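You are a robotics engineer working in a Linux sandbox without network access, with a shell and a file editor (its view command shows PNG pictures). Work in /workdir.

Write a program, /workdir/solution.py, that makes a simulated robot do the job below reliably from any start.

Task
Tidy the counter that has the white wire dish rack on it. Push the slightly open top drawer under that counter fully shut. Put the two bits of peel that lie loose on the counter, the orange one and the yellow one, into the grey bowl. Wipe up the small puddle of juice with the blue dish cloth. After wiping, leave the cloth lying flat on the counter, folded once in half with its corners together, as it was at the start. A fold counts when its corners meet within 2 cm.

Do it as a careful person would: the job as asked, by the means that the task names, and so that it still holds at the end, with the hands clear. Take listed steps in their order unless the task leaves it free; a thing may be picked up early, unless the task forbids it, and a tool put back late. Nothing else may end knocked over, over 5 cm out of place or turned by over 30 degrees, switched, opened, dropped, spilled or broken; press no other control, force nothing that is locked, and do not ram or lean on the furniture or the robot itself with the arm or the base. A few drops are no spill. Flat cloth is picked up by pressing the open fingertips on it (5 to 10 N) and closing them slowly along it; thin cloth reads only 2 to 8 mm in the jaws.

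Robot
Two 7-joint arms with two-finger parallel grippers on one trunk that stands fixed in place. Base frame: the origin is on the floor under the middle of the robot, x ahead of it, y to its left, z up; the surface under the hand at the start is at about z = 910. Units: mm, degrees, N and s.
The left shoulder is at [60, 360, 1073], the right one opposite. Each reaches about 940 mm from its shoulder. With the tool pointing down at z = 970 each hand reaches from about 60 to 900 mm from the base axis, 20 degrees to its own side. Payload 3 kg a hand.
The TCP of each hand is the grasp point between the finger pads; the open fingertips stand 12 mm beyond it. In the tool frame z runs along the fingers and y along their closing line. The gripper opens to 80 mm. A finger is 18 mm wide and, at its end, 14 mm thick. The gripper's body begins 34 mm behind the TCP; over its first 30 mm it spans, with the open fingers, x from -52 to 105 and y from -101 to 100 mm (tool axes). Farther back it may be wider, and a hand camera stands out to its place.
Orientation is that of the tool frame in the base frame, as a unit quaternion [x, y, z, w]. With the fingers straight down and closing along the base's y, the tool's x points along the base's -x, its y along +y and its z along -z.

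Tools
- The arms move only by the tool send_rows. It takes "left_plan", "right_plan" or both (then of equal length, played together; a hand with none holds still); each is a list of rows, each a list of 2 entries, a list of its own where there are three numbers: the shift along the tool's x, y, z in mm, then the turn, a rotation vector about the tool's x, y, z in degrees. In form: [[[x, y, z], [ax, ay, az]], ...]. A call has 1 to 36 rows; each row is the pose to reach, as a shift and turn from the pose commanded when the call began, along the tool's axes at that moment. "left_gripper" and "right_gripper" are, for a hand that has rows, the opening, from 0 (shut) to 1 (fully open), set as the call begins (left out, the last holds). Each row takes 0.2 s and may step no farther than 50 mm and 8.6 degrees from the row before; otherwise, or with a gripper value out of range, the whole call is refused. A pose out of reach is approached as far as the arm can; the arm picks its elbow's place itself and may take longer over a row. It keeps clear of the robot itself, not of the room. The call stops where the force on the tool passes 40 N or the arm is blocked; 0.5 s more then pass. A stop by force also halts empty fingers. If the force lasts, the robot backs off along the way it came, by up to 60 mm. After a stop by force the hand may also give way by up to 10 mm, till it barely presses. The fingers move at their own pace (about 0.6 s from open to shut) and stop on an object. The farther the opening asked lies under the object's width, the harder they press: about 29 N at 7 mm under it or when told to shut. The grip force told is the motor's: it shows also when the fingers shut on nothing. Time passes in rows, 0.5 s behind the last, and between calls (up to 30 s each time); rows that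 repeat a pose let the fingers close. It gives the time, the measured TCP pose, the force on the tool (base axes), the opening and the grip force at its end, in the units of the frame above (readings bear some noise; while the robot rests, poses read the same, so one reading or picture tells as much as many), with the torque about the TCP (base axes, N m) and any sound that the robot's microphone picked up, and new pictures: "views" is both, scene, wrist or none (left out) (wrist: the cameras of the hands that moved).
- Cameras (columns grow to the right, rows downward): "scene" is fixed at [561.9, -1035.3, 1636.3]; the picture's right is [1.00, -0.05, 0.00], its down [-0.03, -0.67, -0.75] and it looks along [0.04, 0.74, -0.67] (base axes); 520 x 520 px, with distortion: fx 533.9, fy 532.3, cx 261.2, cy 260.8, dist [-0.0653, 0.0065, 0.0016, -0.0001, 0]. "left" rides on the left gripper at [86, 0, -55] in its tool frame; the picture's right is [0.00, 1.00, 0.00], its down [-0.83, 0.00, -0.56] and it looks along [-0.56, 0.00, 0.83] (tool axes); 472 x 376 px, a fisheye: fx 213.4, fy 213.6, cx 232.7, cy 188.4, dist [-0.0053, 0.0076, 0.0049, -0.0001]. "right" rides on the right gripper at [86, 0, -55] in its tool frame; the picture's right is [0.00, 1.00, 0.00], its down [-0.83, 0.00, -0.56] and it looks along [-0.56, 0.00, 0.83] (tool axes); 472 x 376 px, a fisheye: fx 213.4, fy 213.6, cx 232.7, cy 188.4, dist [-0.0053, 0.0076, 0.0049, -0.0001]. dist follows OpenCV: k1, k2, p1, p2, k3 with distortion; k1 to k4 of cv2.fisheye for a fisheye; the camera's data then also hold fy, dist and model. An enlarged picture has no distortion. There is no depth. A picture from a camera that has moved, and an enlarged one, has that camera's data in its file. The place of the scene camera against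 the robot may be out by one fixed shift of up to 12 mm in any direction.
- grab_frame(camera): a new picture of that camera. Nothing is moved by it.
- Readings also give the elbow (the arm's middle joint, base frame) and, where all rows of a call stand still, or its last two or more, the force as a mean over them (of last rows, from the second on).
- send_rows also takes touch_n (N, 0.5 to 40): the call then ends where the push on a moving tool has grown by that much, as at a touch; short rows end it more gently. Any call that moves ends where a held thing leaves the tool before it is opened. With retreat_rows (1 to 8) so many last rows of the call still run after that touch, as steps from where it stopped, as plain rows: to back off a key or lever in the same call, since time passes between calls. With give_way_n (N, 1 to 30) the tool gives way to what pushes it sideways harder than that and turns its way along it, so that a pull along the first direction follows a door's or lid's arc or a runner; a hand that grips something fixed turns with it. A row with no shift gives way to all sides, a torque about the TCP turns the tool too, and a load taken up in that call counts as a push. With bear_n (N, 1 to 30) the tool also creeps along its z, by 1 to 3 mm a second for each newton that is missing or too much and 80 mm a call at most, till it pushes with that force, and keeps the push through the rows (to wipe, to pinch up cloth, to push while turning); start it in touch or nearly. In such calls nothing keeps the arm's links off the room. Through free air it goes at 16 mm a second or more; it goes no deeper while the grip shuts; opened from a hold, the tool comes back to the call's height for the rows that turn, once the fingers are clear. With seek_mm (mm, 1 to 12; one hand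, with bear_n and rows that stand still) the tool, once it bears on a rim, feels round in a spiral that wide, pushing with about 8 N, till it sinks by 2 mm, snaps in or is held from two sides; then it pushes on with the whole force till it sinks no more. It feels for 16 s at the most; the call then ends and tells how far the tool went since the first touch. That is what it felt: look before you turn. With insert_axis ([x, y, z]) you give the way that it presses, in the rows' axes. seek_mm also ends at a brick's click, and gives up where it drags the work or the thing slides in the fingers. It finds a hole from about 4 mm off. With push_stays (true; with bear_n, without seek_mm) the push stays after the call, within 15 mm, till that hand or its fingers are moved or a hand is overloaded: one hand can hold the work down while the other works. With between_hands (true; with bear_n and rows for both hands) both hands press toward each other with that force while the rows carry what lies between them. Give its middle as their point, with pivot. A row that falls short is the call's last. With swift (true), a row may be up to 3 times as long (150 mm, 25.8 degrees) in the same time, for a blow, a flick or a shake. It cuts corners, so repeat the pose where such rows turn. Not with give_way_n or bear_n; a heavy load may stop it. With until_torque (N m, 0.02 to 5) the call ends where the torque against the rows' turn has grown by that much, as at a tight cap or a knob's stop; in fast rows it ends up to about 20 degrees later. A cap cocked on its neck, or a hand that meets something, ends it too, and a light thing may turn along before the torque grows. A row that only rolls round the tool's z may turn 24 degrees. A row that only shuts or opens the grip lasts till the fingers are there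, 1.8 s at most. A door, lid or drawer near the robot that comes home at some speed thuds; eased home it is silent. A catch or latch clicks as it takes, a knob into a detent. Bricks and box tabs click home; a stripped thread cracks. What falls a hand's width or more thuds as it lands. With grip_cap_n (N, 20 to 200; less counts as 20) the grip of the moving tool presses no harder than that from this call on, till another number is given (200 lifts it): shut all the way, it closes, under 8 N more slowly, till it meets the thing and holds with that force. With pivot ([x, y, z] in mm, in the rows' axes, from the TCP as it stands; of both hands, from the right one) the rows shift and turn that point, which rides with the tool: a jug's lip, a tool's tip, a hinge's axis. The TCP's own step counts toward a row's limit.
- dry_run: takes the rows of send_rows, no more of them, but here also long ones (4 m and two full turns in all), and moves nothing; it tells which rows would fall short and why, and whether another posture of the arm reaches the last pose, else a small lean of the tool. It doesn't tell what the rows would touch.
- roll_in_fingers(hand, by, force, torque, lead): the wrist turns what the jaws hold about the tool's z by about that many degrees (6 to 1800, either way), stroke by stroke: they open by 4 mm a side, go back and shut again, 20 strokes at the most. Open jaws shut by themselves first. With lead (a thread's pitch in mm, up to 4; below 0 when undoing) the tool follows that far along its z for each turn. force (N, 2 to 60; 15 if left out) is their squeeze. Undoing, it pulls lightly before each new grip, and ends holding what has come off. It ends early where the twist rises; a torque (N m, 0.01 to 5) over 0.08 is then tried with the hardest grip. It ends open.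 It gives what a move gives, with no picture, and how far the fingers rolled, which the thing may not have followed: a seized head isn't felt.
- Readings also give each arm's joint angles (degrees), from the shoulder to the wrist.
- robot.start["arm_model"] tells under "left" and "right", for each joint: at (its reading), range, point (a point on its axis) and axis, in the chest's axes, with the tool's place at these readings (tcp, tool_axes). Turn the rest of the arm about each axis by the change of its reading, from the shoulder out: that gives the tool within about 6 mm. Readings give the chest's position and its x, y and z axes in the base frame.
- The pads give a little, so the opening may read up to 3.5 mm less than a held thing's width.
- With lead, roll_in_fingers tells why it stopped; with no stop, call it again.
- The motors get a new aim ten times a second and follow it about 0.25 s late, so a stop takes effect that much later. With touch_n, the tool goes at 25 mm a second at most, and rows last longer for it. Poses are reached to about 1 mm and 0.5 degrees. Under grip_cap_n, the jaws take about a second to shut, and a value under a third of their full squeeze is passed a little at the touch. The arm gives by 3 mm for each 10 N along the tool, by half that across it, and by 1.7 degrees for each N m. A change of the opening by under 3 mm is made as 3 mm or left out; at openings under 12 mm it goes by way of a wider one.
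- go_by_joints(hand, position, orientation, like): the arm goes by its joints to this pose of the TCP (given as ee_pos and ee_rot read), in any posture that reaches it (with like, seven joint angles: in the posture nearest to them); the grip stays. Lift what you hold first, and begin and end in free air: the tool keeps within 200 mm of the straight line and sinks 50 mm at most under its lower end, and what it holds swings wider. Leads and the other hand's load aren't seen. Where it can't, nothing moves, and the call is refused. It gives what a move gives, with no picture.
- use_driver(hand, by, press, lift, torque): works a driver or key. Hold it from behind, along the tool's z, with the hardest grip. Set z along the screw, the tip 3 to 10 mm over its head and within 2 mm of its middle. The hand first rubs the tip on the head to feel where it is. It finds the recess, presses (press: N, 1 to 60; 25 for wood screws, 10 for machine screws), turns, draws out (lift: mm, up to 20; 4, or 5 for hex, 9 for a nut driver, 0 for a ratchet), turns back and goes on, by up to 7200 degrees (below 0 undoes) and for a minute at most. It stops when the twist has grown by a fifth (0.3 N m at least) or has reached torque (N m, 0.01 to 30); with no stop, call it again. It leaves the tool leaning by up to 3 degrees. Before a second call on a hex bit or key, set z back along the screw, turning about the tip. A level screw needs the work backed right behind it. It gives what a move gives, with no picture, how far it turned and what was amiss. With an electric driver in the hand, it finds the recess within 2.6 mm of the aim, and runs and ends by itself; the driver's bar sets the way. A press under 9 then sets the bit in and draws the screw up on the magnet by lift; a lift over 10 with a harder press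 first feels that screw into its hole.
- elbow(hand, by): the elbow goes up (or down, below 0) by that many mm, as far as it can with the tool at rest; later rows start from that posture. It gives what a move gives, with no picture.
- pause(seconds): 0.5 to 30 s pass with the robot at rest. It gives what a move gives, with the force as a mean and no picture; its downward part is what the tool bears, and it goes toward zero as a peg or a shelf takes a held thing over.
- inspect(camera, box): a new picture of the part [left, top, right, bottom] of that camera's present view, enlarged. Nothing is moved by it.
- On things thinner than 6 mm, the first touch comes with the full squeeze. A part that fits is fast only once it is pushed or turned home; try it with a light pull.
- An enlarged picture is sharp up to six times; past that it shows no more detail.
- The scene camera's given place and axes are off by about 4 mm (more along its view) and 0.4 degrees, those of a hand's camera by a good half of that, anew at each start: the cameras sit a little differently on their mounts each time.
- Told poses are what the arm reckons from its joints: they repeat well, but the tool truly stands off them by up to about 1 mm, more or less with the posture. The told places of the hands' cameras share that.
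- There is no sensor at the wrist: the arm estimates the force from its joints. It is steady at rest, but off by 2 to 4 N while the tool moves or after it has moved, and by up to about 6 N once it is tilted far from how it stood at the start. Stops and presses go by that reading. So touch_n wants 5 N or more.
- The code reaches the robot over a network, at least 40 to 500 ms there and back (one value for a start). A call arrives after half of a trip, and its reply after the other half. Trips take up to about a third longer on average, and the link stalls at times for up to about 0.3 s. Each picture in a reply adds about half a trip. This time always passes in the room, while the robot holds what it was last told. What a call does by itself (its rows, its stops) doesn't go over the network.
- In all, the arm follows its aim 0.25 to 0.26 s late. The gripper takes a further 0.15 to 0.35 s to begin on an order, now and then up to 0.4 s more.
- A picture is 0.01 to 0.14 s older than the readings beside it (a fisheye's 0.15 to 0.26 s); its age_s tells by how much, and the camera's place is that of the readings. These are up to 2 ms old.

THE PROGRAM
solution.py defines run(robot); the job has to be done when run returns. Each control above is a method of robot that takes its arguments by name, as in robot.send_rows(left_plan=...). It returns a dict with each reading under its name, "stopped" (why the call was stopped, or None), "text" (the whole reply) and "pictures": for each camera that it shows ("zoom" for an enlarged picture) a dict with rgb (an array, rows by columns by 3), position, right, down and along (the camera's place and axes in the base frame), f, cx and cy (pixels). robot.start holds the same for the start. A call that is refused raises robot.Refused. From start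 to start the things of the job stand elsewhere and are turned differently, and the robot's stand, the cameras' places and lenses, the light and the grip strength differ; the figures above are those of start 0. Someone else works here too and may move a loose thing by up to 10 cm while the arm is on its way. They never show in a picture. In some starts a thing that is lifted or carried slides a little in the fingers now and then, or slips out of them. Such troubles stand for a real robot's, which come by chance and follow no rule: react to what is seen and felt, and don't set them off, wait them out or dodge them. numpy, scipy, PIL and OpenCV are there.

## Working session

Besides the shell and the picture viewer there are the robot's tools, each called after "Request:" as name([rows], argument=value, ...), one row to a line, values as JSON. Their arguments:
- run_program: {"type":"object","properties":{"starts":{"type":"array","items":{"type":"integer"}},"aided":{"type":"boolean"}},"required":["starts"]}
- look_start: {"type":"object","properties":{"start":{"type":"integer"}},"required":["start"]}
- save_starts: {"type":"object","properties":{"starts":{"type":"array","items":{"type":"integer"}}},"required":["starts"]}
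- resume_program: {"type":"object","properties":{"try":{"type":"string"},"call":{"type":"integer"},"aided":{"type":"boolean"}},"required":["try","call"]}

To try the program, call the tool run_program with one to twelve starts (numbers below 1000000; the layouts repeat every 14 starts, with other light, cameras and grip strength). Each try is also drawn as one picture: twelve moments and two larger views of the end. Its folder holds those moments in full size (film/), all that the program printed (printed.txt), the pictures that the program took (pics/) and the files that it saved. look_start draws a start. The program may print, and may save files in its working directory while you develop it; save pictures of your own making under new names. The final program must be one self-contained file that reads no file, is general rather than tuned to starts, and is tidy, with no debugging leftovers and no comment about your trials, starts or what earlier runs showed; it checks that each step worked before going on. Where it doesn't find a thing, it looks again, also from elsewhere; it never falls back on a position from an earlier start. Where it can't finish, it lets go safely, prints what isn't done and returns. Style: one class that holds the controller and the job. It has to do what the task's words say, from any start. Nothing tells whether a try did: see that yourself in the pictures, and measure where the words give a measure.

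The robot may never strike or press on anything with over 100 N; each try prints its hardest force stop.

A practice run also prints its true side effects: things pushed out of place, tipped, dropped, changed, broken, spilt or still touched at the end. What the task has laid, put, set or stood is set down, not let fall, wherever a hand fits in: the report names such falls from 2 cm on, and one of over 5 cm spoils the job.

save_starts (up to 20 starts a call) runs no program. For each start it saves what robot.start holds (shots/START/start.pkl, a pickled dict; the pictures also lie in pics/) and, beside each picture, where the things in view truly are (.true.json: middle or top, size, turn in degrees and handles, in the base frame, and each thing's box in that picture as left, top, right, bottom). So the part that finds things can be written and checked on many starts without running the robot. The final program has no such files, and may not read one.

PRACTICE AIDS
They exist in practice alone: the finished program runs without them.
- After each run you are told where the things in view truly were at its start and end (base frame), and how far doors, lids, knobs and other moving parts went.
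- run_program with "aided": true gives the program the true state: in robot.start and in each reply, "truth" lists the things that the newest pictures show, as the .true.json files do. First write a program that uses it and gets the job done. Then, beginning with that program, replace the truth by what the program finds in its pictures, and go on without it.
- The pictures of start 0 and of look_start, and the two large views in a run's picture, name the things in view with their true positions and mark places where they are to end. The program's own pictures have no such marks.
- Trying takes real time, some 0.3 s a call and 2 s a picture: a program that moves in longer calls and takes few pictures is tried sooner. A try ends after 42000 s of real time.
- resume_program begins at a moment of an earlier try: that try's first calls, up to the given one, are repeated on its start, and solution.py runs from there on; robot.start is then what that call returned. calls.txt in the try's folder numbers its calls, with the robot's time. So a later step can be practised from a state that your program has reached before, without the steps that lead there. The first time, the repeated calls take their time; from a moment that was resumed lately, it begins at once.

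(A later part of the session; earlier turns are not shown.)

```bash
cd /workdir && cat src/30_pictures.py src/40_things.py
```

```text
    # ------------------------------------------------------------------ pictures

    def camera(self, view):
        """Place of a view's camera and its axes (rows: right, down, along)."""
        pic = view.pic
        axes = self.frame.inv().apply(np.array([pic["right"], pic["down"], pic["along"]], float))
        return self.from_base(pic["position"]), axes

    def project(self, view, points):
        """Pixels at which a hand's fisheye camera sees these points."""
        pic = view.pic
        place, axes = self.camera(view)
        local = (np.asarray(points, float) - place) @ axes.T
        spread = np.hypot(local[..., 0], local[..., 1]) + 1e-9
        angle = np.arctan2(spread, local[..., 2])
        scale = angle * np.polyval([*pic["dist"][::-1], 1.0], angle ** 2) / spread
        return local[..., :2] * scale[..., None] * [pic["f"], pic["fy"]] + [pic["cx"], pic["cy"]]

    def ray(self, view, pixel):
        """Origin and direction of the line of sight through a pixel."""
        pic = view.pic
        lens = np.array([[pic["f"], 0, pic["cx"]], [0, pic["fy"], pic["cy"]], [0, 0, 1.0]])
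        flat = cv2.fisheye.undistortPoints(np.array([[pixel]], float), lens, np.array(pic["dist"], float))
        place, axes = self.camera(view)
        direction = np.append(flat.ravel(), 1.0) @ axes
        return place, direction / np.linalg.norm(direction)

    @staticmethod
    def meet(rays):
        """The point nearest to all rays, and by how much the worst of them misses it."""
        across = [np.eye(3) - np.outer(direction, direction) for _, direction in rays]
        point = np.linalg.lstsq(sum(across), sum(a @ o for a, (o, _) in zip(across, rays)), rcond=None)[0]
        return point, max(np.linalg.norm(a @ (point - o)) for a, (o, _) in zip(across, rays))

    @staticmethod
    def disc(radius):
        size = 2 * int(round(radius)) + 1
        return cv2.getStructuringElement(cv2.MORPH_ELLIPSE, (size, size))

    def grow(self, mask, radius):
        """A mask widened by so many cells, or narrowed if the radius is below 0."""
        change = cv2.dilate if radius > 0 else cv2.erode
        return change(mask.astype(np.uint8), self.disc(abs(radius))) > 0

    def unhidden(self, view, hand):
        """The pixels that show the room rather than the lens's surround or the gripper."""
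        pic = view.pic
        height, width = pic["rgb"].shape[:2]
        tcp, rot = self.pose(hand)
        mask = np.zeros((height, width), np.uint8)
        cv2.circle(mask, (round(pic["cx"]), round(pic["cy"])), width // 2 - 10, 1, -1)

        def pixels(points):
            return self.project(view, tcp + rot.apply(np.array(points, float))).round().astype(np.int32)

        lip = pixels([[25, y, -34] for y in np.linspace(-130, 130, 41)])
        cv2.fillPoly(mask, [np.vstack([[[0, lip[0, 1]]], lip, [[width, lip[-1, 1]], [width, height], [0, height]]])], 0)
        gap = self.opening(hand) / 2
        pad, root = [(gap, 12), (gap + 15, 12), (gap, -10), (gap + 15, -10)], [(gap + 2, -34), (gap + 29, -34)]
        parts = [[[x, side * y, z] for x in (-10, 10) for y, z in outline]
                 for side in (-1, 1) for outline in (pad, pad[2:] + root)]
        if hand == self.holding:
            parts.append(list(itertools.product((-27, 27), (-gap - 4, gap + 4), (-2, 16))))
        for part in parts:
            cv2.fillConvexPoly(mask, cv2.convexHull(pixels(part)), 0)
        return self.grow(mask, -4)

    def read_view(self, hand):
        """Turn the hand's newest picture into layers that do not depend on light and colour cast.

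        The layers are the logarithms of red over green, of green over blue and of the brightness,
        the strength of edges against the grain, and whether the pixel shows the room.
        """
        view = SimpleNamespace(pic=self.state["pictures"][hand])
        shown = self.unhidden(view, hand)
        logs = np.log(cv2.GaussianBlur(view.pic["rgb"].astype(np.float32), (0, 0), 0.8) + 2)
        tint = logs[..., :2] - logs[..., 1:]
        for tolerance in (0.3, 0.15, 0.1):
            tint = tint - np.median(tint[shown & (np.abs(tint.sum(2)) < tolerance)], axis=0)
        light = logs.mean(2)
        smooth = cv2.GaussianBlur(light, (0, 0), 0.8)
        edge = np.hypot(*np.gradient(smooth))
        edge /= max(0.022, 4.5 * np.percentile(edge[shown], 25))
        view.layers = np.dstack([tint, light, edge]).astype(np.float32)
        view.shown = shown.astype(np.uint8)
        return view

    def top_down(self, view, corner, size, cell, height=0.0):
        """A view's layers as seen from straight above, for things at the given height."""
        u, v = np.meshgrid(*(np.arange(c, c + s, cell) for c, s in zip(corner, size)), indexing="ij")
        pixels = self.project(view, np.dstack([u, v, np.full_like(u, height)])).astype(np.float32)
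        red, yellow, light, edge = cv2.split(cv2.remap(view.layers, pixels, None, cv2.INTER_LINEAR))
        shown = cv2.remap(view.shown, pixels, None, cv2.INTER_NEAREST) > 0
        place, _ = self.camera(view)
        shown &= np.hypot(u - place[0], v - place[1]) < 2.6 * (place[2] - height)
        return SimpleNamespace(places=np.dstack([u, v]), red=red, yellow=yellow, warm=red + yellow,
                               light=light, edge=edge, shown=shown, cell=cell)

    def around(self, view, centre, radius, cell, height=0.0):
        return self.top_down(view, np.asarray(centre[:2], float) - radius, (2 * radius, 2 * radius), cell, height)

    @staticmethod
    def patches(top, mask, smallest):
        """The connected parts of a mask that cover at least so many square mm."""
        labels, _ = ndimage.label(mask & top.shown)
        areas = np.bincount(labels.ravel())[1:] * top.cell ** 2
        return [labels == label for label in np.flatnonzero(areas >= smallest) + 1]

    def grey_areas(self, top, smallest):
        """The patches of a top-down map that are smooth and grey."""
        plain = top.shown & (top.edge < 1) & (np.abs(top.warm) < 0.2) & (np.abs(top.red) < 0.15)
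        return self.patches(top, self.grow(self.grow(plain, -2), 2), smallest)

    # ------------------------------------------------------------------ finding the counter

    def counter_outline(self, view):
        """Points and inward normals of the outline of the grey top that the peels and juice lie on."""
        top = self.top_down(view, self.camera(view)[0][:2] - 800, (1600, 1600), 4.0)
        best, most = None, 20
        for region in map(ndimage.binary_fill_holes, self.grey_areas(top, 30000)):
            litter = np.count_nonzero(region & top.shown & (top.warm > 0.6))
            if litter > most:
                best, most = region, litter
        if best is None:
            return np.zeros((0, 2)), np.zeros((0, 2))
        outline = best & ~self.grow(best, -1) & self.grow(top.shown, -4)
        normals = np.dstack(np.gradient(cv2.GaussianBlur(best.astype(np.float32), (0, 0), 3)))[outline]
        return top.places[outline], normals / (np.linalg.norm(normals, axis=1, keepdims=True) + 1e-9)

    def fit_front_edge(self):
        """Set the counter frame on the longest straight piece of the outline that faces the robot."""
        points, normals = map(np.vstack, zip(*(self.counter_outline(view) for view in self.views)))
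        best, direction = np.zeros(len(points), bool), 0.0
        for angle in np.radians(np.arange(-110, 110, 1.0)):
            inward = np.array([np.cos(angle), np.sin(angle)])
            depth = points @ inward
            facing = (normals @ inward > 0.85) & (depth > 200)
            if facing.any():
                votes = np.convolve(np.bincount((depth[facing] / 4).astype(int)), np.ones(6), "same")
                on_line = facing & (np.abs(depth - 4 * votes.argmax()) < 12)
                if on_line.sum() > best.sum():
                    best, direction = on_line, angle
        if best.sum() < 50:
            return False
        self.origin[:2] = points[best].mean(axis=0)
        self.frame = Rotation.from_euler("z", direction)
        self.frame = self.frame * Rotation.from_euler("z", self.front_skew())
        inward = self.frame.apply([1.0, 0.0, 0.0])[:2]
        self.origin[:2] = inward * np.percentile(points[best] @ inward, 10)
        self.span = np.percentile(points[best] @ [-inward[1], inward[0]], [5, 95])
        return True

    def front_skew(self):
        """The angle (radians) from the frame's v axis to the long straight lines of the counter's front."""
        angles = np.radians(np.arange(-10, 10, 0.2))
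        sharpness = np.zeros(len(angles))
        for view in self.views:
            top = self.top_down(view, (-110, -450), (190, 900), 2.5)
            slope = np.gradient(top.light, axis=0)
            usable = top.shown & (np.abs(slope) > 0.02)
            u, v = top.places[usable].T
            strip = np.floor(v / 150) + 3
            for index, angle in enumerate(angles):
                line = 800 * strip + 2 * (u + v * np.tan(angle) + 200)
                steps = np.bincount(line.astype(int), slope[usable], 1).astype(float)
                sharpness[index] += np.sum(ndimage.gaussian_filter1d(steps, 4) ** 2)
        return angles[sharpness.argmax()]

    def find_counter(self):
        """Set the counter frame from the hands' first pictures, or else from views to either side."""
        self.views = [self.read_view(hand) for hand in HANDS]
        glances = itertools.product((0, 35, -35), HANDS)
        while not self.fit_front_edge():
            yaw, hand = next(glances, (None, None))
            if hand is None:
                raise RuntimeError("the counter was not found")
            point = np.append(self.shoulder(hand)[:2] + 430 * self.heading(yaw), 320.0)
            self.send(hand, [(point, self.upright(yaw))], rest=1, views="wrist")
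            self.views.append(self.read_view(hand))
        for view in self.views:
            self.survey(view)
        self.cloth_at_first = self.things.get("cloth")

    # ------------------------------------------------------------------ finding the things

    def describe(self, view, top, patch, height):
        """Middle, direction and size of a patch of the counter's map, for a thing of this height."""
        eye, _ = self.camera(view)
        shrink = 1 - height / eye[2]
        points = eye[:2] + (top.places[patch] - eye[:2]) * shrink
        centre = points.mean(axis=0)
        _, _, axes = np.linalg.svd(points - centre, full_matrices=False)
        size = np.ptp(np.percentile(points @ axes.T, [1, 99], axis=0), axis=0) + top.cell / 2
        return SimpleNamespace(centre=centre, points=points, size=size, view=view, patch=patch,
                               angle=np.degrees(np.arctan2(axes[0, 1], axes[0, 0])),
                               area=len(points) * (top.cell * shrink) ** 2)

    @staticmethod
    def blue(top):
        return top.shown & (top.red < -0.18) & (top.yellow < -0.27)

    @staticmethod
    def peel_kind(red, warm):
        """Index into PEELS: orange has much more red over green than yellow has."""
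        return np.where(red > 0.25 * warm, 0, 1)

    def find_flat_things(self, view, top, bare):
        """The cloth, the juice and the peels on the bare counter, as far as the view shows them whole."""
        whole = self.grow(top.shown, -1)
        found = {}
        for kind, mask, smallest in (("blue", self.blue(top), 15000), ("warm", top.warm > 0.42, 350)):
            for patch in self.patches(top, mask, smallest):
                ring = self.grow(patch, 7) & ~self.grow(patch, 3) & top.shown
                on_counter = 0 < top.places[patch][:, 0].mean() < COUNTER_DEPTH - 50
                if not (on_counter and whole[patch].all() and np.count_nonzero(ring & bare) > 0.3 * ring.sum()):
                    continue
                if kind == "blue":
                    found["cloth"] = self.describe(view, top, patch, CLOTH_HEIGHT)
                else:
                    found.update(self.sort_litter(view, top, patch, top.light - np.median(top.light[ring & bare])))
        return found

    def sort_litter(self, view, top, patch, light):
        """What a warm-coloured patch is made of. The juice is larger than a peel, and paler."""
        richness = top.yellow - light / 2
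        large = patch.sum() * top.cell ** 2 > 1700
        found = {}
        if large and np.percentile(richness[patch], 35) < 0.47:
            found["juice"] = self.describe(view, top, patch, 0.0)
        kinds = self.peel_kind(top.red, top.warm)
        parts = [part for kind in (0, 1) for part in self.patches(top, patch & (richness > 0.55) & (kinds == kind), 400)]
        for part in parts if large or len(parts) > 1 else [patch]:
            core = part & (top.warm >= np.median(top.warm[part]))
            if np.median(richness[core]) > 0.5 and np.median(light[core]) > -0.45:
                name = PEELS[self.peel_kind(np.median(top.red[core]), np.median(top.warm[core]))]
                found[name] = self.describe(view, top, part, FLAT_THING / 2)
        return {name: thing for name, thing in found.items() if name == "juice" or thing.area < 1700}

    def find_bowl(self, view):
        """The grey ring of the bowl's size, at the height of its rim and in smooth surroundings, or None."""
        if self.camera(view)[0][2] < BOWL_HEIGHT + 45:
            return None
        top = self.top_down(view, MAP_CORNER, MAP_SIZE, 2.0, BOWL_HEIGHT)
        du, dv = np.gradient(cv2.GaussianBlur(top.light, (0, 0), 0.8))
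        weight = self.grow(top.shown, -2) / (du ** 2 + dv ** 2 + 0.02 ** 2)
        u, v = np.mgrid[-48:49, -48:49] * top.cell
        twice = 2 * np.arctan2(v, u)

        def round_ring(layer, factor=1.0, radius=BOWL_RADIUS, width=2.5):
            ring = np.exp(-((np.hypot(u, v) - radius) / width) ** 2)
            return cv2.filter2D(layer.astype(np.float32), -1, factor * ring / ring.sum(), borderType=cv2.BORDER_CONSTANT)

        roundness = round_ring((du ** 2 - dv ** 2) * weight, np.cos(twice)) + round_ring(2 * du * dv * weight, np.sin(twice))
        roundness /= np.maximum(round_ring(weight > 0), 0.6)
        coloured = round_ring(top.shown & ((np.abs(top.warm) > 0.3) | (np.abs(top.red) > 0.25)))
        cluttered = round_ring(top.shown & (top.edge > 1.5), radius=BOWL_RADIUS + 20, width=8)
        depth = top.places[..., 0]
        roundness[(coloured > 0.2) | (cluttered > 0.33) | (depth < 30) | (depth > COUNTER_DEPTH - 80)] = 0
        peak = np.unravel_index(roundness.argmax(), roundness.shape)
        if roundness[peak] < 0.42:
            return None
        centre = top.places[peak]
        inside = np.linalg.norm(top.places - centre, axis=2) < BOWL_RADIUS
        return SimpleNamespace(centre=centre, points=top.places[inside], view=view, clear=roundness[peak] > 0.57)

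    def behind_bowl(self, view, top):
        """The cells of the counter's map that the bowl covers or hides in this view."""
        covered = np.zeros_like(top.shown)
        eye, _ = self.camera(view)
        if "bowl" in self.things and eye[2] > BOWL_HEIGHT + 20:
            for height in np.linspace(0, BOWL_HEIGHT, 4):
                sight = eye[:2] + (top.places - eye[:2]) * (1 - height / eye[2])
                covered |= np.linalg.norm(sight - self.things["bowl"].centre, axis=2) < BOWL_RADIUS - 0.3 * (BOWL_HEIGHT - height)
        return covered

    def survey(self, view):
        """Note the things that a view shows, and where it shows that nothing tall stands."""
        top = self.top_down(view, MAP_CORNER, MAP_SIZE, MAP_CELL)
        bare = sum(self.grey_areas(top, 12000), np.zeros_like(top.shown))
        bowl = self.find_bowl(view)
        if bowl and (bowl.clear or self.agree(bowl, self.things.get("bowl", bowl))):
            self.things["bowl"] = bowl
        covered = self.behind_bowl(view, top)
        view.blue = sum(self.patches(top, self.blue(top) & (top.places[..., 0] > 0), 2000), np.zeros_like(top.shown))
        low = bare | self.grow(covered | view.blue, 5)
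        for name, thing in self.find_flat_things(view, top, bare & ~covered).items():
            low |= self.grow(thing.patch, 5)
            partly_covered = name == "juice" and name in self.things and thing.area < 0.85 * self.things[name].area
            if covered[thing.patch].mean() < 0.5 and not partly_covered:
                self.things[name] = thing
        view.maps = top.shown & (self.camera(view)[0][2] > LOOK_H)
        view.low = low & view.maps

    def sees(self, name):
        """Whether the newest view shows that thing."""
        return name in self.things and self.things[name].view is self.views[-1]

    @staticmethod
    def agree(sighting, other, tolerance=15):
        """Whether a second sighting of a thing shows it in the same place."""
        return other is not None and np.linalg.norm(sighting.centre - other.centre) < tolerance

    def look_at(self, hand, place, twist=None):
        """Survey the counter from above a place, or from as near to that as the hand reaches."""
        self.make_way_for(hand)
        direction, _ = self.bearing(hand, place)
        rot = self.upright(direction / 2 if twist is None else direction + twist)
        for back in range(0, 400, 35):
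            u, v = place - back * self.heading(direction)
            point = np.array([min(u, LOOK_U), v, LOOK_H])
            if self.reaches(hand, rot, point):
                opening = None if hand == self.holding else FULL_OPENING
                self.move(hand, *self.way_up(hand), (point, rot), opening=opening, look=True)
                return

    def find(self, name, hand=None):
        """Get a close view of a thing: where it was last seen, or else all along the counter."""
        if name in self.things and self.look_closely(name, hand):
            return self.things[name]
        for v in np.linspace(*self.span, 4):
            place = np.array([LOOK_U / 2, v])
            self.look_at(hand or self.handier(place), place)
            if self.sees(name) and self.look_closely(name, hand):
                return self.things[name]
        raise RuntimeError(f"the {name} was not found")

    def look_closely(self, name, hand):
        """Whether a thing is seen from above its latest place, from one of three sides."""
        for twist in (None, 85, -85):
            known = self.things[name]
            self.look_at(hand or self.handier(known.centre), known.centre, twist)
            if self.sees(name) and self.agree(self.things[name], known, tolerance=50):
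                return True
        return False

    def pinpoint(self, name, hand):
        """Find a thing and see it from opposite sides: in the mean, the error of the camera's mount cancels."""
        place = self.find(name, hand).centre
        sightings = []
        for twist in (85, -85):
            self.look_at(hand, place, twist)
            sightings.append(self.things[name])
        first, second = sightings
        if self.agree(first, second, tolerance=24):
            second.centre = (first.centre + second.centre) / 2
        return second

    # ------------------------------------------------------------------ keeping clear

    @staticmethod
    def cells(points):
        index = np.clip((points[:, :2] - MAP_CORNER) / MAP_CELL, 0, MAP_SIZE / MAP_CELL - 1)
        return tuple(index.round().astype(int).T)

    def obstacles(self, *leave_out):
        """For tall things, the bowl and flat things: a map of the distance, the height and the room wanted.

        Any part of the counter that the latest views don't show to be low counts as a tall thing.
        """
        shape = self.views[0].low.shape
        low, sightings = np.zeros(shape, bool), np.zeros(shape, int)
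        for view in reversed(self.views):
            low |= view.low & (sightings < 3)
            sightings += view.maps
        low[:int((25 - MAP_CORNER[0]) / MAP_CELL)] = True
        bowl, flat = np.zeros((2, *shape), bool)
        if "cloth" not in leave_out:
            flat = np.any([view.blue for view in self.views[-3:]], axis=0)
        for name, thing in self.things.items():
            footprint = np.zeros(shape, bool)
            footprint[self.cells(thing.points)] = True
            low |= self.grow(footprint, 5)
            if name not in leave_out + ("juice",):
                (bowl if name == "bowl" else flat)[footprint] = True
        tall = self.grow(self.grow(~low, -3), 3)
        return [(MAP_CELL * np.minimum(cv2.distanceTransform(np.uint8(~mask), cv2.DIST_L2, 5), 100), height, wanted)
                for mask, height, wanted in ((tall, TALL_THING, 45), (bowl, BOWL_HEIGHT, 15), (flat, FLAT_THING, 10))]

    @staticmethod
    def hand_shape(opening=None):
        """Points spread over the gripper and the wrist, and over the fingers if their opening is given."""
        fingers = [((-9, 9), (side * opening / 2, side * (opening / 2 + thick)), length) for side in (-1, 1)
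                   for thick, length in ((14, (-10, FINGERTIP)), (27, (-34, -22))) if opening]
        return np.vstack([list(itertools.product(*(np.linspace(a, b, int(abs(b - a) / 22) + 2) for a, b in box)))
                          for box in (*HAND_PARTS, *fingers)])

    def crowding(self, obstacles, shape, point, rot):
        """0 where the hand has all the room it wants; each kind of obstacle that it touches adds 1."""
        body = point + rot.apply(shape)
        cells = self.cells(body)
        gaps = [np.hypot(distance[cells], np.maximum(body[:, 2] - height, 0)).min() / wanted
                for distance, height, wanted in obstacles]
        gaps.append(np.hypot(np.maximum(CUPBOARD_U - body[:, 0], 0), np.maximum(CUPBOARD_H - body[:, 2], 0)).min() / 20)
        return np.sum(np.maximum(1 - np.array(gaps), 0) ** 2)

    def best_reachable(self, hand, choices, purpose):
        """The cheapest choice that has room and whose points are in reach, also from above."""
        for choice in sorted(choices, key=lambda choice: choice.cost + 3 * choice.crowding):
            above = np.append(choice.points[0][:2], HOVER_H)
            if choice.crowding < TOO_CROWDED and self.reaches(hand, choice.rot, above, *choice.points):
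                return choice
        raise RuntimeError(f"the {hand} hand has no room or reach to {purpose}")
```

```bash
cd /workdir && cat src/50_drawer.py src/60_peels.py
```

```text
    # ------------------------------------------------------------------ the drawer

    def knob_rays(self, view):
        """Lines of sight to the small dark spots on bright ground."""
        light = view.layers[..., 2]
        ground = cv2.morphologyEx(light, cv2.MORPH_CLOSE, self.disc(10))
        bright = np.percentile(light[view.shown > 0], 70)
        dark = (ground - light > 0.75) & (ground > bright - 0.1) & (view.shown > 0)
        _, _, stats, centres = cv2.connectedComponentsWithStats(dark.astype(np.uint8))
        return [self.ray(view, centre) for (_, _, width, height, area), centre in zip(stats[1:], centres[1:])
                if 12 < area < 400 and max(width, height) < 2.5 * min(width, height) and area > 0.35 * width * height]

    @staticmethod
    def viewpoints(middle):
        return [np.array([FRONT_U, middle + side, LOOK_H]) for side in (-100, 100)]

    def locate_knobs(self, hand, middle):
        """The knobs under the counter, from two views to either side of v = middle."""
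        self.make_way_for(hand)
        sights = []
        for place in sorted(self.viewpoints(middle), key=lambda place: abs(place[1] - self.pose(hand)[0][1])):
            self.move(hand, (place, self.upright(0)), rest=1, views="wrist")
            sights.append(self.knob_rays(self.read_view(hand)))
        crossings = [self.meet(pair) for pair in itertools.product(*sights)]
        return [point for point, miss in crossings if miss < 5 and -140 < point[0] < 60 and -600 < point[2] < -70]

    @staticmethod
    def stands_out(knob, knobs):
        """By how much a knob stands in front of the others in its row and column, or None if none are seen."""
        others = [other[0] for other in knobs if np.abs(other - knob)[1:].min() < 20 < np.abs(other - knob)[1:].max() - 60]
        return np.median(others) - knob[0] if others else None

    def find_open_drawer(self):
        """The knob of the top row that stands out, and by how much."""
        for middle in (0.0, 200.0, -200.0, 350.0, -350.0):
            places = self.viewpoints(middle)
            if min(self.bearing(hand, place)[1] for hand in HANDS for place in places) < 280:
                continue
            knobs = self.locate_knobs(self.handier(*places), middle)
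            for knob in sorted(knobs, key=lambda knob: knob[0]):
                travel = self.stands_out(knob, knobs)
                if knob[2] > -220 and travel is not None and travel > 12:
                    return knob, travel
        raise RuntimeError("no open top drawer was found")

    def plan_push(self, knob, travel):
        """Arm, posture and way for pushing beside the knob, with the hand level under the counter's edge."""
        shut = knob[0] + travel + KNOB_STANDS_OUT - FINGERTIP - 3
        plans = []
        for hand, side in itertools.product(HANDS, (-60, 60)):
            rot = self.upright(0, PUSH_TILT) * Rotation.from_euler("z", 90 if hand == "right" else -90, degrees=True)
            v, h = knob[1] + side, knob[2] - 28
            way = np.array([[FRONT_U, v, FRONT_H], [FRONT_U + 40, v, h + 150], [knob[0] - 50, v, h], [shut, v, h]])
            angles, margins = PUSH_POSTURE, []
            for point in way[::-1]:
                angles, margin = self.posture(hand, point, rot, angles)
                margins.append(margin)
            plans.append(SimpleNamespace(hand=hand, rot=rot, way=way, like=angles, margin=min(margins)))
        return sorted((plan for plan in plans if plan.margin > 5), key=lambda plan: -plan.margin)

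    def push_home(self, plan, forces):
        """Ease the drawer home till it bears the hand's push, and push harder only where it stops short."""
        hand, shut = plan.hand, plan.way[-1]
        for force in forces:
            far = self.pose(hand)[0][0] < shut[0] - 30
            if not (far and self.send(hand, [(shut - 25 * INWARD, plan.rot)], step=4, touch_n=force)):
                self.send(hand, [(shut + 16 * INWARD, plan.rot)], step=1.2, touch_n=force)
            if self.pose(hand)[0][0] > shut[0] - 10:
                break

    def push_drawer(self, plan, forces):
        """Turn the hand level above the counter's height, dive to the drawer, push, and come back."""
        hand = plan.hand
        waypoints = [(point, plan.rot) for point in plan.way[:-1]]
        top = plan.way[0], self.upright(0)
        self.make_way_for(hand)
        self.move(hand, top, opening=0)
        usual = np.array(self.state[f"{hand}_joint angles"])
        self.move_by_joints(hand, *waypoints[0], plan.like)
        try:
            self.move(hand, *waypoints[1:])
            self.push_home(plan, forces)
        finally:
            height = self.pose(hand)[0][2]
            self.move(hand, *[waypoint for waypoint in waypoints[::-1] if waypoint[0][2] > height - 20])
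            self.move_by_joints(hand, *top, usual)

    def shut_drawer(self):
        """Push until the drawer's knob is seen flush with its neighbours."""
        knob, travel = self.find_open_drawer()
        for attempt in range(len(PUSH_FORCES)):
            plans = self.plan_push(knob, travel)
            if not plans:
                raise RuntimeError("the drawer is out of reach")
            plan = plans[attempt % len(plans)]
            self.push_drawer(plan, PUSH_FORCES[attempt:])
            knobs = self.locate_knobs(plan.hand, plan.way[0][1])
            knob = next((other for other in knobs if np.linalg.norm(other[1:] - knob[1:]) < 30), None)
            travel = None if knob is None else self.stands_out(knob, knobs)
            if travel is None:
                raise RuntimeError("the drawer was pushed, but its knob was not seen again")
            if travel < 7:
                return
        raise RuntimeError("the drawer is still open")

    # ------------------------------------------------------------------ the peels

    def bowl_contents(self, bowl):
        """Places (from the bowl's middle) of all that lies in the bowl, and the area of each peel's colour."""
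        top = self.around(bowl.view, bowl.centre, BOWL_RADIUS, 1.5, height=FLAT_THING + 4)
        places = top.places - bowl.centre
        scraps = top.shown & (np.linalg.norm(places, axis=2) < BOWL_RADIUS - 8) & (top.warm > 0.35)
        kinds = self.peel_kind(top.red, top.warm)[self.grow(self.grow(scraps & (top.warm > 0.85), -1), 1)]
        return places[scraps], dict(zip(PEELS, np.bincount(kinds, minlength=2) * top.cell ** 2))

    def plan_grasp(self, hand, peel, name):
        """A turn of the hand that has room. A grip from end to end holds best, a slanting one worst."""
        obstacles = self.obstacles(name)
        direction, _ = self.bearing(hand, peel.centre)
        point = np.append(peel.centre, FINGERTIP + 1)
        choices = []
        for yaw in direction + np.arange(-88, 89, 8):
            opening = min(np.ptp(peel.points @ self.heading(yaw + 90)) + 24, FULL_OPENING)
            shape = self.hand_shape(opening)
            from_ends = abs((yaw - peel.angle) % 180 - 90)
            unsafe = np.interp(from_ends, (0, 20, 45, 70, 90), (0, 0.15, 1.1, 0.55, 0.45))
            for tilt in (0, 15, -15, -30):
                rot = self.upright(yaw, tilt)
                choices.append(SimpleNamespace(rot=rot, points=[point], opening=opening,
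                                               crowding=self.crowding(obstacles, shape, point, rot),
                                               cost=unsafe + (tilt / 15) ** 2 * (0.15 + unsafe)))
        return self.best_reachable(hand, choices, f"grasp the {name}")

    def plan_release(self, hand, bowl, name):
        """A spot in the bowl beside what lies in it, with the fingers closing along the bowl's wall."""
        obstacles, shape = self.obstacles(name), self.hand_shape()
        contents, _ = self.bowl_contents(bowl)
        direction, _ = self.bearing(hand, bowl.centre)
        present = self.yaw_of(self.pose(hand)[1])
        off_middle = np.interp(self.opening(hand), (28, 41), (20, 15))
        choices = []
        for yaw, side, tilt in itertools.product(direction + np.arange(-100, 101, 10), (-1, 1), (0, 15)):
            outward = side * self.heading(yaw)
            point, rot = np.append(bowl.centre + off_middle * outward, RELEASE_H), self.upright(yaw, tilt)
            covered = np.count_nonzero(np.linalg.norm(contents - 24 * outward, axis=1) < 22) / 600
            if abs(yaw - present) < 160:
                choices.append(SimpleNamespace(rot=rot, points=[point],
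                                               crowding=self.crowding(obstacles, shape, point, rot),
                                               cost=covered + tilt / 150 + abs(yaw - present) / 900))
        return self.best_reachable(hand, choices, "get into the bowl")

    def touch_counter(self, hand, place):
        """Lower the open fingers until they stand on the counter, and take its height from that."""
        _, rot = self.pose(hand)
        below_tcp = -rot.apply([[x, 0, FINGERTIP] for x in (-9, 9)])[:, 2].min()
        if not self.lower(hand, place, 0.0, below_tcp + (3 if self.top_felt else 10)):
            raise RuntimeError("the fingers came down on something")
        if self.state["stopped"]:
            self.origin[2] += self.pose(hand)[0][2] - below_tcp
            self.top_felt = True

    def holds(self, hand):
        return 8 < self.opening(hand) < 60 and self.state[f"{hand}_grasp_force"] > 5

    def pick_up(self, hand, name):
        """Approach a peel till a second view confirms its place, then grip it at the counter's level."""
        peel = None
        for _ in range(4):
            earlier, peel = peel, self.pinpoint(name, hand)
            grasp = self.plan_grasp(hand, peel, name)
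            self.move(hand, *((np.append(peel.centre, h), grasp.rot) for h in (HOVER_H, CLOSE_H)),
                      opening=grasp.opening, look=True)
            if self.agree(peel, self.things[name] if self.sees(name) else earlier):
                break
        else:
            raise RuntimeError(f"the {name} did not stay in place")
        self.touch_counter(hand, peel.centre)
        point = np.append(peel.centre, self.pose(hand)[0][2])
        self.send(hand, [(point, grasp.rot)], rest=6, opening=0, grip_cap_n=20)
        if not self.holds(hand):
            raise RuntimeError(f"the fingers missed the {name}")
        self.holding = hand

    def carry(self, hand, place, rot, name):
        """Take the held peel over a place, on the lowest route that has room, and look from there."""
        tall, shape = self.obstacles(name)[:1], self.hand_shape(self.opening(hand))
        start, start_rot = self.pose(hand)
        end = (np.append(place, CARRY_H), rot)
        routes = [[(np.append(start[:2], h), start_rot), (np.append(place, h), rot), end] for h in (CARRY_H, HOVER_H)]
        over_all = [*self.way_up(hand), (np.array([min(place[0], LOOK_U), place[1], LOOK_H]), rot), *routes[1][1:]]
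        allowed = 0.1 + max(self.crowding(tall, shape, start, start_rot), self.crowding(tall, shape, *end))
        route = next((route for route in routes
                      if all(self.crowding(tall, shape, *pose) < allowed for pose in self.path(hand, route, 25))), over_all)
        self.move(hand, *route, step=22, look=True)

    def lay_in_bowl(self, hand, name, bowl):
        """Bring the held peel over the bowl, make sure that the bowl is still there, and set it down."""
        earlier = None
        for _ in range(4):
            release = self.plan_release(hand, bowl, name)
            spot = release.points[0][:2]
            self.carry(hand, spot, release.rot, name)
            second = self.things["bowl"] if self.sees("bowl") else earlier
            if self.agree(bowl, second):
                spot = spot + (second.centre - bowl.centre) / 2
                if self.lower(hand, spot, RELEASE_H, BOWL_HEIGHT + FINGERTIP - 8):
                    self.let_go(hand)
                    return
            earlier, bowl = bowl, self.find("bowl", hand)
        raise RuntimeError(f"the {name} could not be lowered into the bowl")

    def let_go(self, hand):
        """Open the fingers a little, where they are, and rise."""
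        point, rot = self.pose(hand)
        if self.holds(hand):
            self.send(hand, [(point, rot)], rest=3, opening=self.opening(hand) + 9)
        self.holding = None
        self.move(hand, (point + 45 * UP, rot), step=20)

    def put_in_bowl(self, name):
        """Fetch a peel until it is seen in the bowl; after a miss or a slip, look for it anew."""
        trouble = f"the {name} is not seen in the bowl"
        bowl = self.find("bowl")
        before = self.bowl_contents(bowl)[1][name]
        for _ in range(6):
            try:
                hand = self.holding
                if not hand:
                    hand = self.handier(bowl.centre, self.things.get(name, bowl).centre)
                    self.pick_up(hand, name)
                self.lay_in_bowl(hand, name, bowl)
            except RuntimeError as error:
                trouble = error
            if self.holding and not self.holds(self.holding):
                self.holding = None
            if not self.holding:
                bowl = self.find("bowl")
                if self.bowl_contents(bowl)[1][name] > before + 150 and not self.sees(name):
                    self.things.pop(name, None)
                    return
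        raise RuntimeError(trouble)

    def set_down(self):
        """Lay a peel that is still held on the nearest free part of the counter."""
        hand = self.holding
        if hand and self.holds(hand):
            point, rot = self.pose(hand)
            obstacles, shape = self.obstacles(), self.hand_shape(FULL_OPENING)
            places = [point[:2] + shift for shift in itertools.product(range(-150, 151, 30), repeat=2)]
            place = min((place for place in places if 50 < place[0] < max(LOOK_U, point[0] + 1)),
                        key=lambda place: np.linalg.norm(place - point[:2]) / 500
                        + self.crowding(obstacles, shape, np.append(place, FINGERTIP + 2), rot))
            self.move(hand, *((np.append(over, HOVER_H), rot) for over in (point[:2], place)), (np.append(place, CLOSE_H), rot))
            self.lower(hand, place, FINGERTIP, 2 * FINGERTIP)
            self.let_go(hand)
        self.holding = None
```

```bash
cd /workdir && cat src/70_wipe.py src/80_job.py; cat build.sh; cat dev/replay.py dev/t_views.py dev/ls.py dev/brief.sh
```

```text
    # ------------------------------------------------------------------ the juice

    def plan_wipe(self, hand, cloth, juice, home):
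        """Where to press on the cloth, and where the hand must go to rub the juice and to bring the cloth home.

        Both fingertips press on the folded cloth, so that it slides as one piece and keeps its fold.
        """
        obstacles = self.obstacles("cloth")
        direction, _ = self.bearing(hand, cloth.centre)
        along, across = self.heading(cloth.angle), self.heading(cloth.angle + 90)
        shift = juice.centre - cloth.centre
        spare = (cloth.size[0] - juice.size[0]) / 4
        shift -= np.clip(shift @ along, -spare, spare) * along
        stroke = np.clip((cloth.size[1] - np.ptp(juice.points @ across)) / 2 - 6, 10, 25) * across
        shifts = [0 * shift, shift + stroke, shift - stroke, home - cloth.centre]
        choices = []
        for turns, tilt, offset in itertools.product(range(-4, 5), (0, 15), (0, -25, 25)):
            yaw = cloth.angle + 90 * turns
            if abs(yaw - direction) < 110:
                rot = self.upright(yaw, tilt)
                opening = FULL_OPENING if turns % 2 else cloth.size[1] / 2
                points = [np.append(cloth.centre + offset * along + move, FINGERTIP + CLOTH_HEIGHT) for move in shifts]
                shape = self.hand_shape(opening)
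                choices.append(SimpleNamespace(rot=rot, points=points, opening=opening,
                                               crowding=max(self.crowding(obstacles, shape, point, rot) for point in points),
                                               cost=0.3 * (turns % 2) + tilt / 150 + abs(offset) / 125))
        return self.best_reachable(hand, choices, "wipe")

    def home_of(self, cloth):
        """Where the cloth is to end: where it lies, or, if it has been moved, where it lay at first."""
        self.cloth_at_first = self.cloth_at_first or cloth
        moved = np.linalg.norm(cloth.centre - self.cloth_at_first.centre) > 25
        u, v = self.cloth_at_first.centre if moved else cloth.centre
        return np.array([max(u, cloth.centre[0] - cloth.points[:, 0].min() + 8), v])

    def press_on_cloth(self, hand, juice):
        """Stand the fingertips on the cloth, once a second view confirms its place."""
        cloth = None
        for _ in range(4):
            earlier, cloth = cloth, self.find("cloth", hand)
            wipe = self.plan_wipe(hand, cloth, juice, self.home_of(cloth))
            place = wipe.points[0][:2]
            self.move(hand, *((np.append(place, h), wipe.rot) for h in (HOVER_H, CLOSE_H)), opening=wipe.opening, look=True)
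            if self.lies_there(cloth, self.views[-1]) or self.agree(cloth, earlier):
                if self.lower(hand, place, FINGERTIP, FINGERTIP + FLAT_THING + 6):
                    return cloth, wipe
        raise RuntimeError("the fingers could not be set on the cloth")

    def lies_there(self, cloth, view):
        """Whether a view, which may show only part of the cloth, shows it where it was."""
        top = self.around(view, cloth.centre, 180, MAP_CELL, height=CLOTH_HEIGHT)
        axes = np.array([self.heading(cloth.angle), self.heading(cloth.angle + 90)])
        outside = (np.abs((top.places - cloth.centre) @ axes.T) - cloth.size / 2).max(axis=2)
        blue = self.blue(top) & (top.places[..., 0] > 0)
        wrong = top.shown & np.where(blue, outside > 10, outside < -10)
        return wrong.sum() < 0.03 * np.count_nonzero(top.shown & (outside < 0))

    def rub(self, hand, wipe):
        """Slide the cloth onto the juice, rub to and fro, and slide it home, all under a light press."""
        point, rot = self.pose(hand)
        _, there, back, home = ((point + target - wipe.points[0], rot) for target in wipe.points)
        self.send(hand, [(point, rot)], rest=2, bear_n=PRESS)
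        for waypoints in ([there, back] * 2, [there, back] * 2, [home]):
            self.move(hand, *waypoints, step=11, bear_n=PRESS)
        self.move(hand, (self.pose(hand)[0] + 40 * UP, rot), step=10)

    def juice_left(self, juice, view):
        """How much warmer in colour the puddle's place is than the counter round it."""
        top = self.around(view, juice.centre, 80, MAP_CELL)
        puddle = np.zeros_like(top.shown)
        puddle[tuple(((juice.points - top.places[0, 0]) / top.cell).round().astype(int).T)] = True
        grey = top.shown & ~self.grow(self.blue(top), 4)
        ring = self.grow(puddle, 10) & ~self.grow(puddle, 4) & grey
        if grey[puddle].mean() < 0.8 or not ring.any():
            raise RuntimeError("the puddle's place could not be checked")
        return top.warm[puddle & grey].mean() - np.median(top.warm[ring])

    def wipe_up(self):
        """Wipe until no juice is seen, then check that the cloth lies on the counter as it was folded.

        A first wipe can leave a film too thin to see, so there are at least two.
        """
        juice = self.things.get("juice") or self.find("juice")
        hand = self.handier(self.things.get("cloth", juice).centre, juice.centre)
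        self.look_at(hand, juice.centre)
        juice, folded = self.things["juice"], None
        for wipes in range(1, 6):
            cloth, wipe = self.press_on_cloth(hand, juice)
            folded = folded or cloth
            self.rub(hand, wipe)
            self.things["cloth"].centre = self.home_of(cloth)
            self.look_at(hand, juice.centre)
            if self.juice_left(juice, self.views[-1]) < 0.012 and wipes > 1:
                break
        else:
            raise RuntimeError("some juice is left")
        cloth = self.find("cloth", hand)
        if np.abs(cloth.size - folded.size).max() > 15 or cloth.points[:, 0].min() < -10:
            raise RuntimeError("the juice is gone, but the cloth no longer lies as it did")

    # ------------------------------------------------------------------ the job

    def attempt(self, what, step, *arguments):
        """Run a step; if it fails, say so and let go safely. Returns whether it worked."""
        try:
            step(*arguments)
        except (RuntimeError, self.robot.Refused) as error:
            print(f"Not done: {what} ({error}).")
            if self.holding and step != self.set_down:
                self.attempt("setting the peel down", self.set_down)
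            return False
        return True

    def withdraw(self):
        for hand in HANDS:
            self.park(hand)

    def tidy(self):
        if not self.attempt("the whole job", self.find_counter):
            return
        done = [self.attempt("shutting the drawer", self.shut_drawer),
                *(self.attempt(f"putting the {name} into the bowl", self.put_in_bowl, name) for name in PEELS),
                self.attempt("wiping up the juice", self.wipe_up),
                self.attempt("taking the hands clear", self.withdraw)]
        if all(done):
            print("The counter is tidy.")


def run(robot):
    CounterTidier(robot).tidy()
#!/bin/sh
cd /workdir; cat src/*.py > solution.py; [ -n "$1" ] && cat dev/debug_tail.py >> solution.py; [ "$1" = f ] && cat dev/fake_tail.py >> solution.py; python3 -c "import ast;ast.parse(open('solution.py').read())"; wc -l solution.py
import sys,types; sys.path.insert(0,'/workdir/dev')
from lib import *
import glob
def module(path=None):
    src=open(path).read() if path else ''.join(open(f).read() for f in sorted(glob.glob('/workdir/src/*.py')))
    m=types.ModuleType('s'); exec(compile(src,'sol','exec'),m.__dict__); return m
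class End(Exception): pass
class Fake:
    class Refused(Exception): pass
    def __init__(s,log,upto=None): s.log=log; s.start=log[0][2]; s.i=0; s.upto=upto or len(log)-1
    def __getattr__(s,n):
        def call(**kw):
            if s.i>=s.upto: raise End()
            s.i+=1; assert s.log[s.i][0]==n,(s.i,n); return s.log[s.i][2]
        return call
def replay(run,upto=None,own=True):
    """the run's own program played against its log"""
    m=module(f'/workdir/runs/{run}/solution.py' if own else None)
    f=Fake(runlog(run),upto); c=m.CounterTidier(f)
    try: c.tidy()
    except End: pass
    return m,c
def show_map(c,name,*leave):
    ob=c.obstacles(*leave); im=np.zeros((*ob[0][0].shape,3),np.uint8)
    for k in range(3): im[...,k]=255*(ob[k][0]==0)
    save(name,cv2.resize(im[::-1,::-1],None,fx=2,fy=2,interpolation=cv2.INTER_NEAREST))
import os,sys,re,io,contextlib,warnings; sys.path.insert(0,'/workdir/dev'); warnings.simplefilter('ignore')
from replay import *
new=module()
for run in sys.argv[1:]:
    with contextlib.redirect_stdout(io.StringIO()): m,c=replay(run)
    n=new.CounterTidier(c.robot); n.__dict__.update(c.__dict__); n.things={}
    out={}
    for k,view in enumerate(c.views):
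        n.survey(view)
        for name,t in n.things.items():
            if t.view is view: out.setdefault(name[:2],[]).append(f"{k}:{','.join(map(str,n.to_base([*t.centre,0])[:2].round().astype(int)))}")
    print(run)
    for k,v in out.items():
        if k in os.environ.get('K','bo or ye ju'): print('  ',k,*v)
import sys; sys.path.insert(0,'/workdir/dev')
from lib import *
ims=[]; n=4
for a in sys.argv[1:]:
    d,ks=a.split(':'); L=runlog(d)
    for k in ks.split(','):
        for cam,p in L[int(k)][2]['pictures'].items():
            if cam=='scene': continue
            im=gain(p['rgb'],1.4); cv2.putText(im,f'{d[-6:]} {k}',(2,12),0,.5,(255,255,0)); ims.append(im)
while len(ims)%n: ims.append(ims[0]*0)
save('o',np.vstack([np.hstack(ims[i:i+n]) for i in range(0,len(ims),n)]))
#!/bin/sh
for d in /workdir/runs/$1_*; do echo "== ${d##*/}"; grep -E "^(pinpoint|plan_|juice_left|!!)|grip_ca" $d/trace.txt | sed -E 's/.*grip_ca.* w ([0-9.]+) .*/w\1/; s/plan_//; s/crowd /c/; s/ cost.*//; s/pinpoint.*/P/; s/ yaw//; s/ tilt /\//; s/ c0.00//; s/juice_left //' | tr '\n' ';'; echo; done
```

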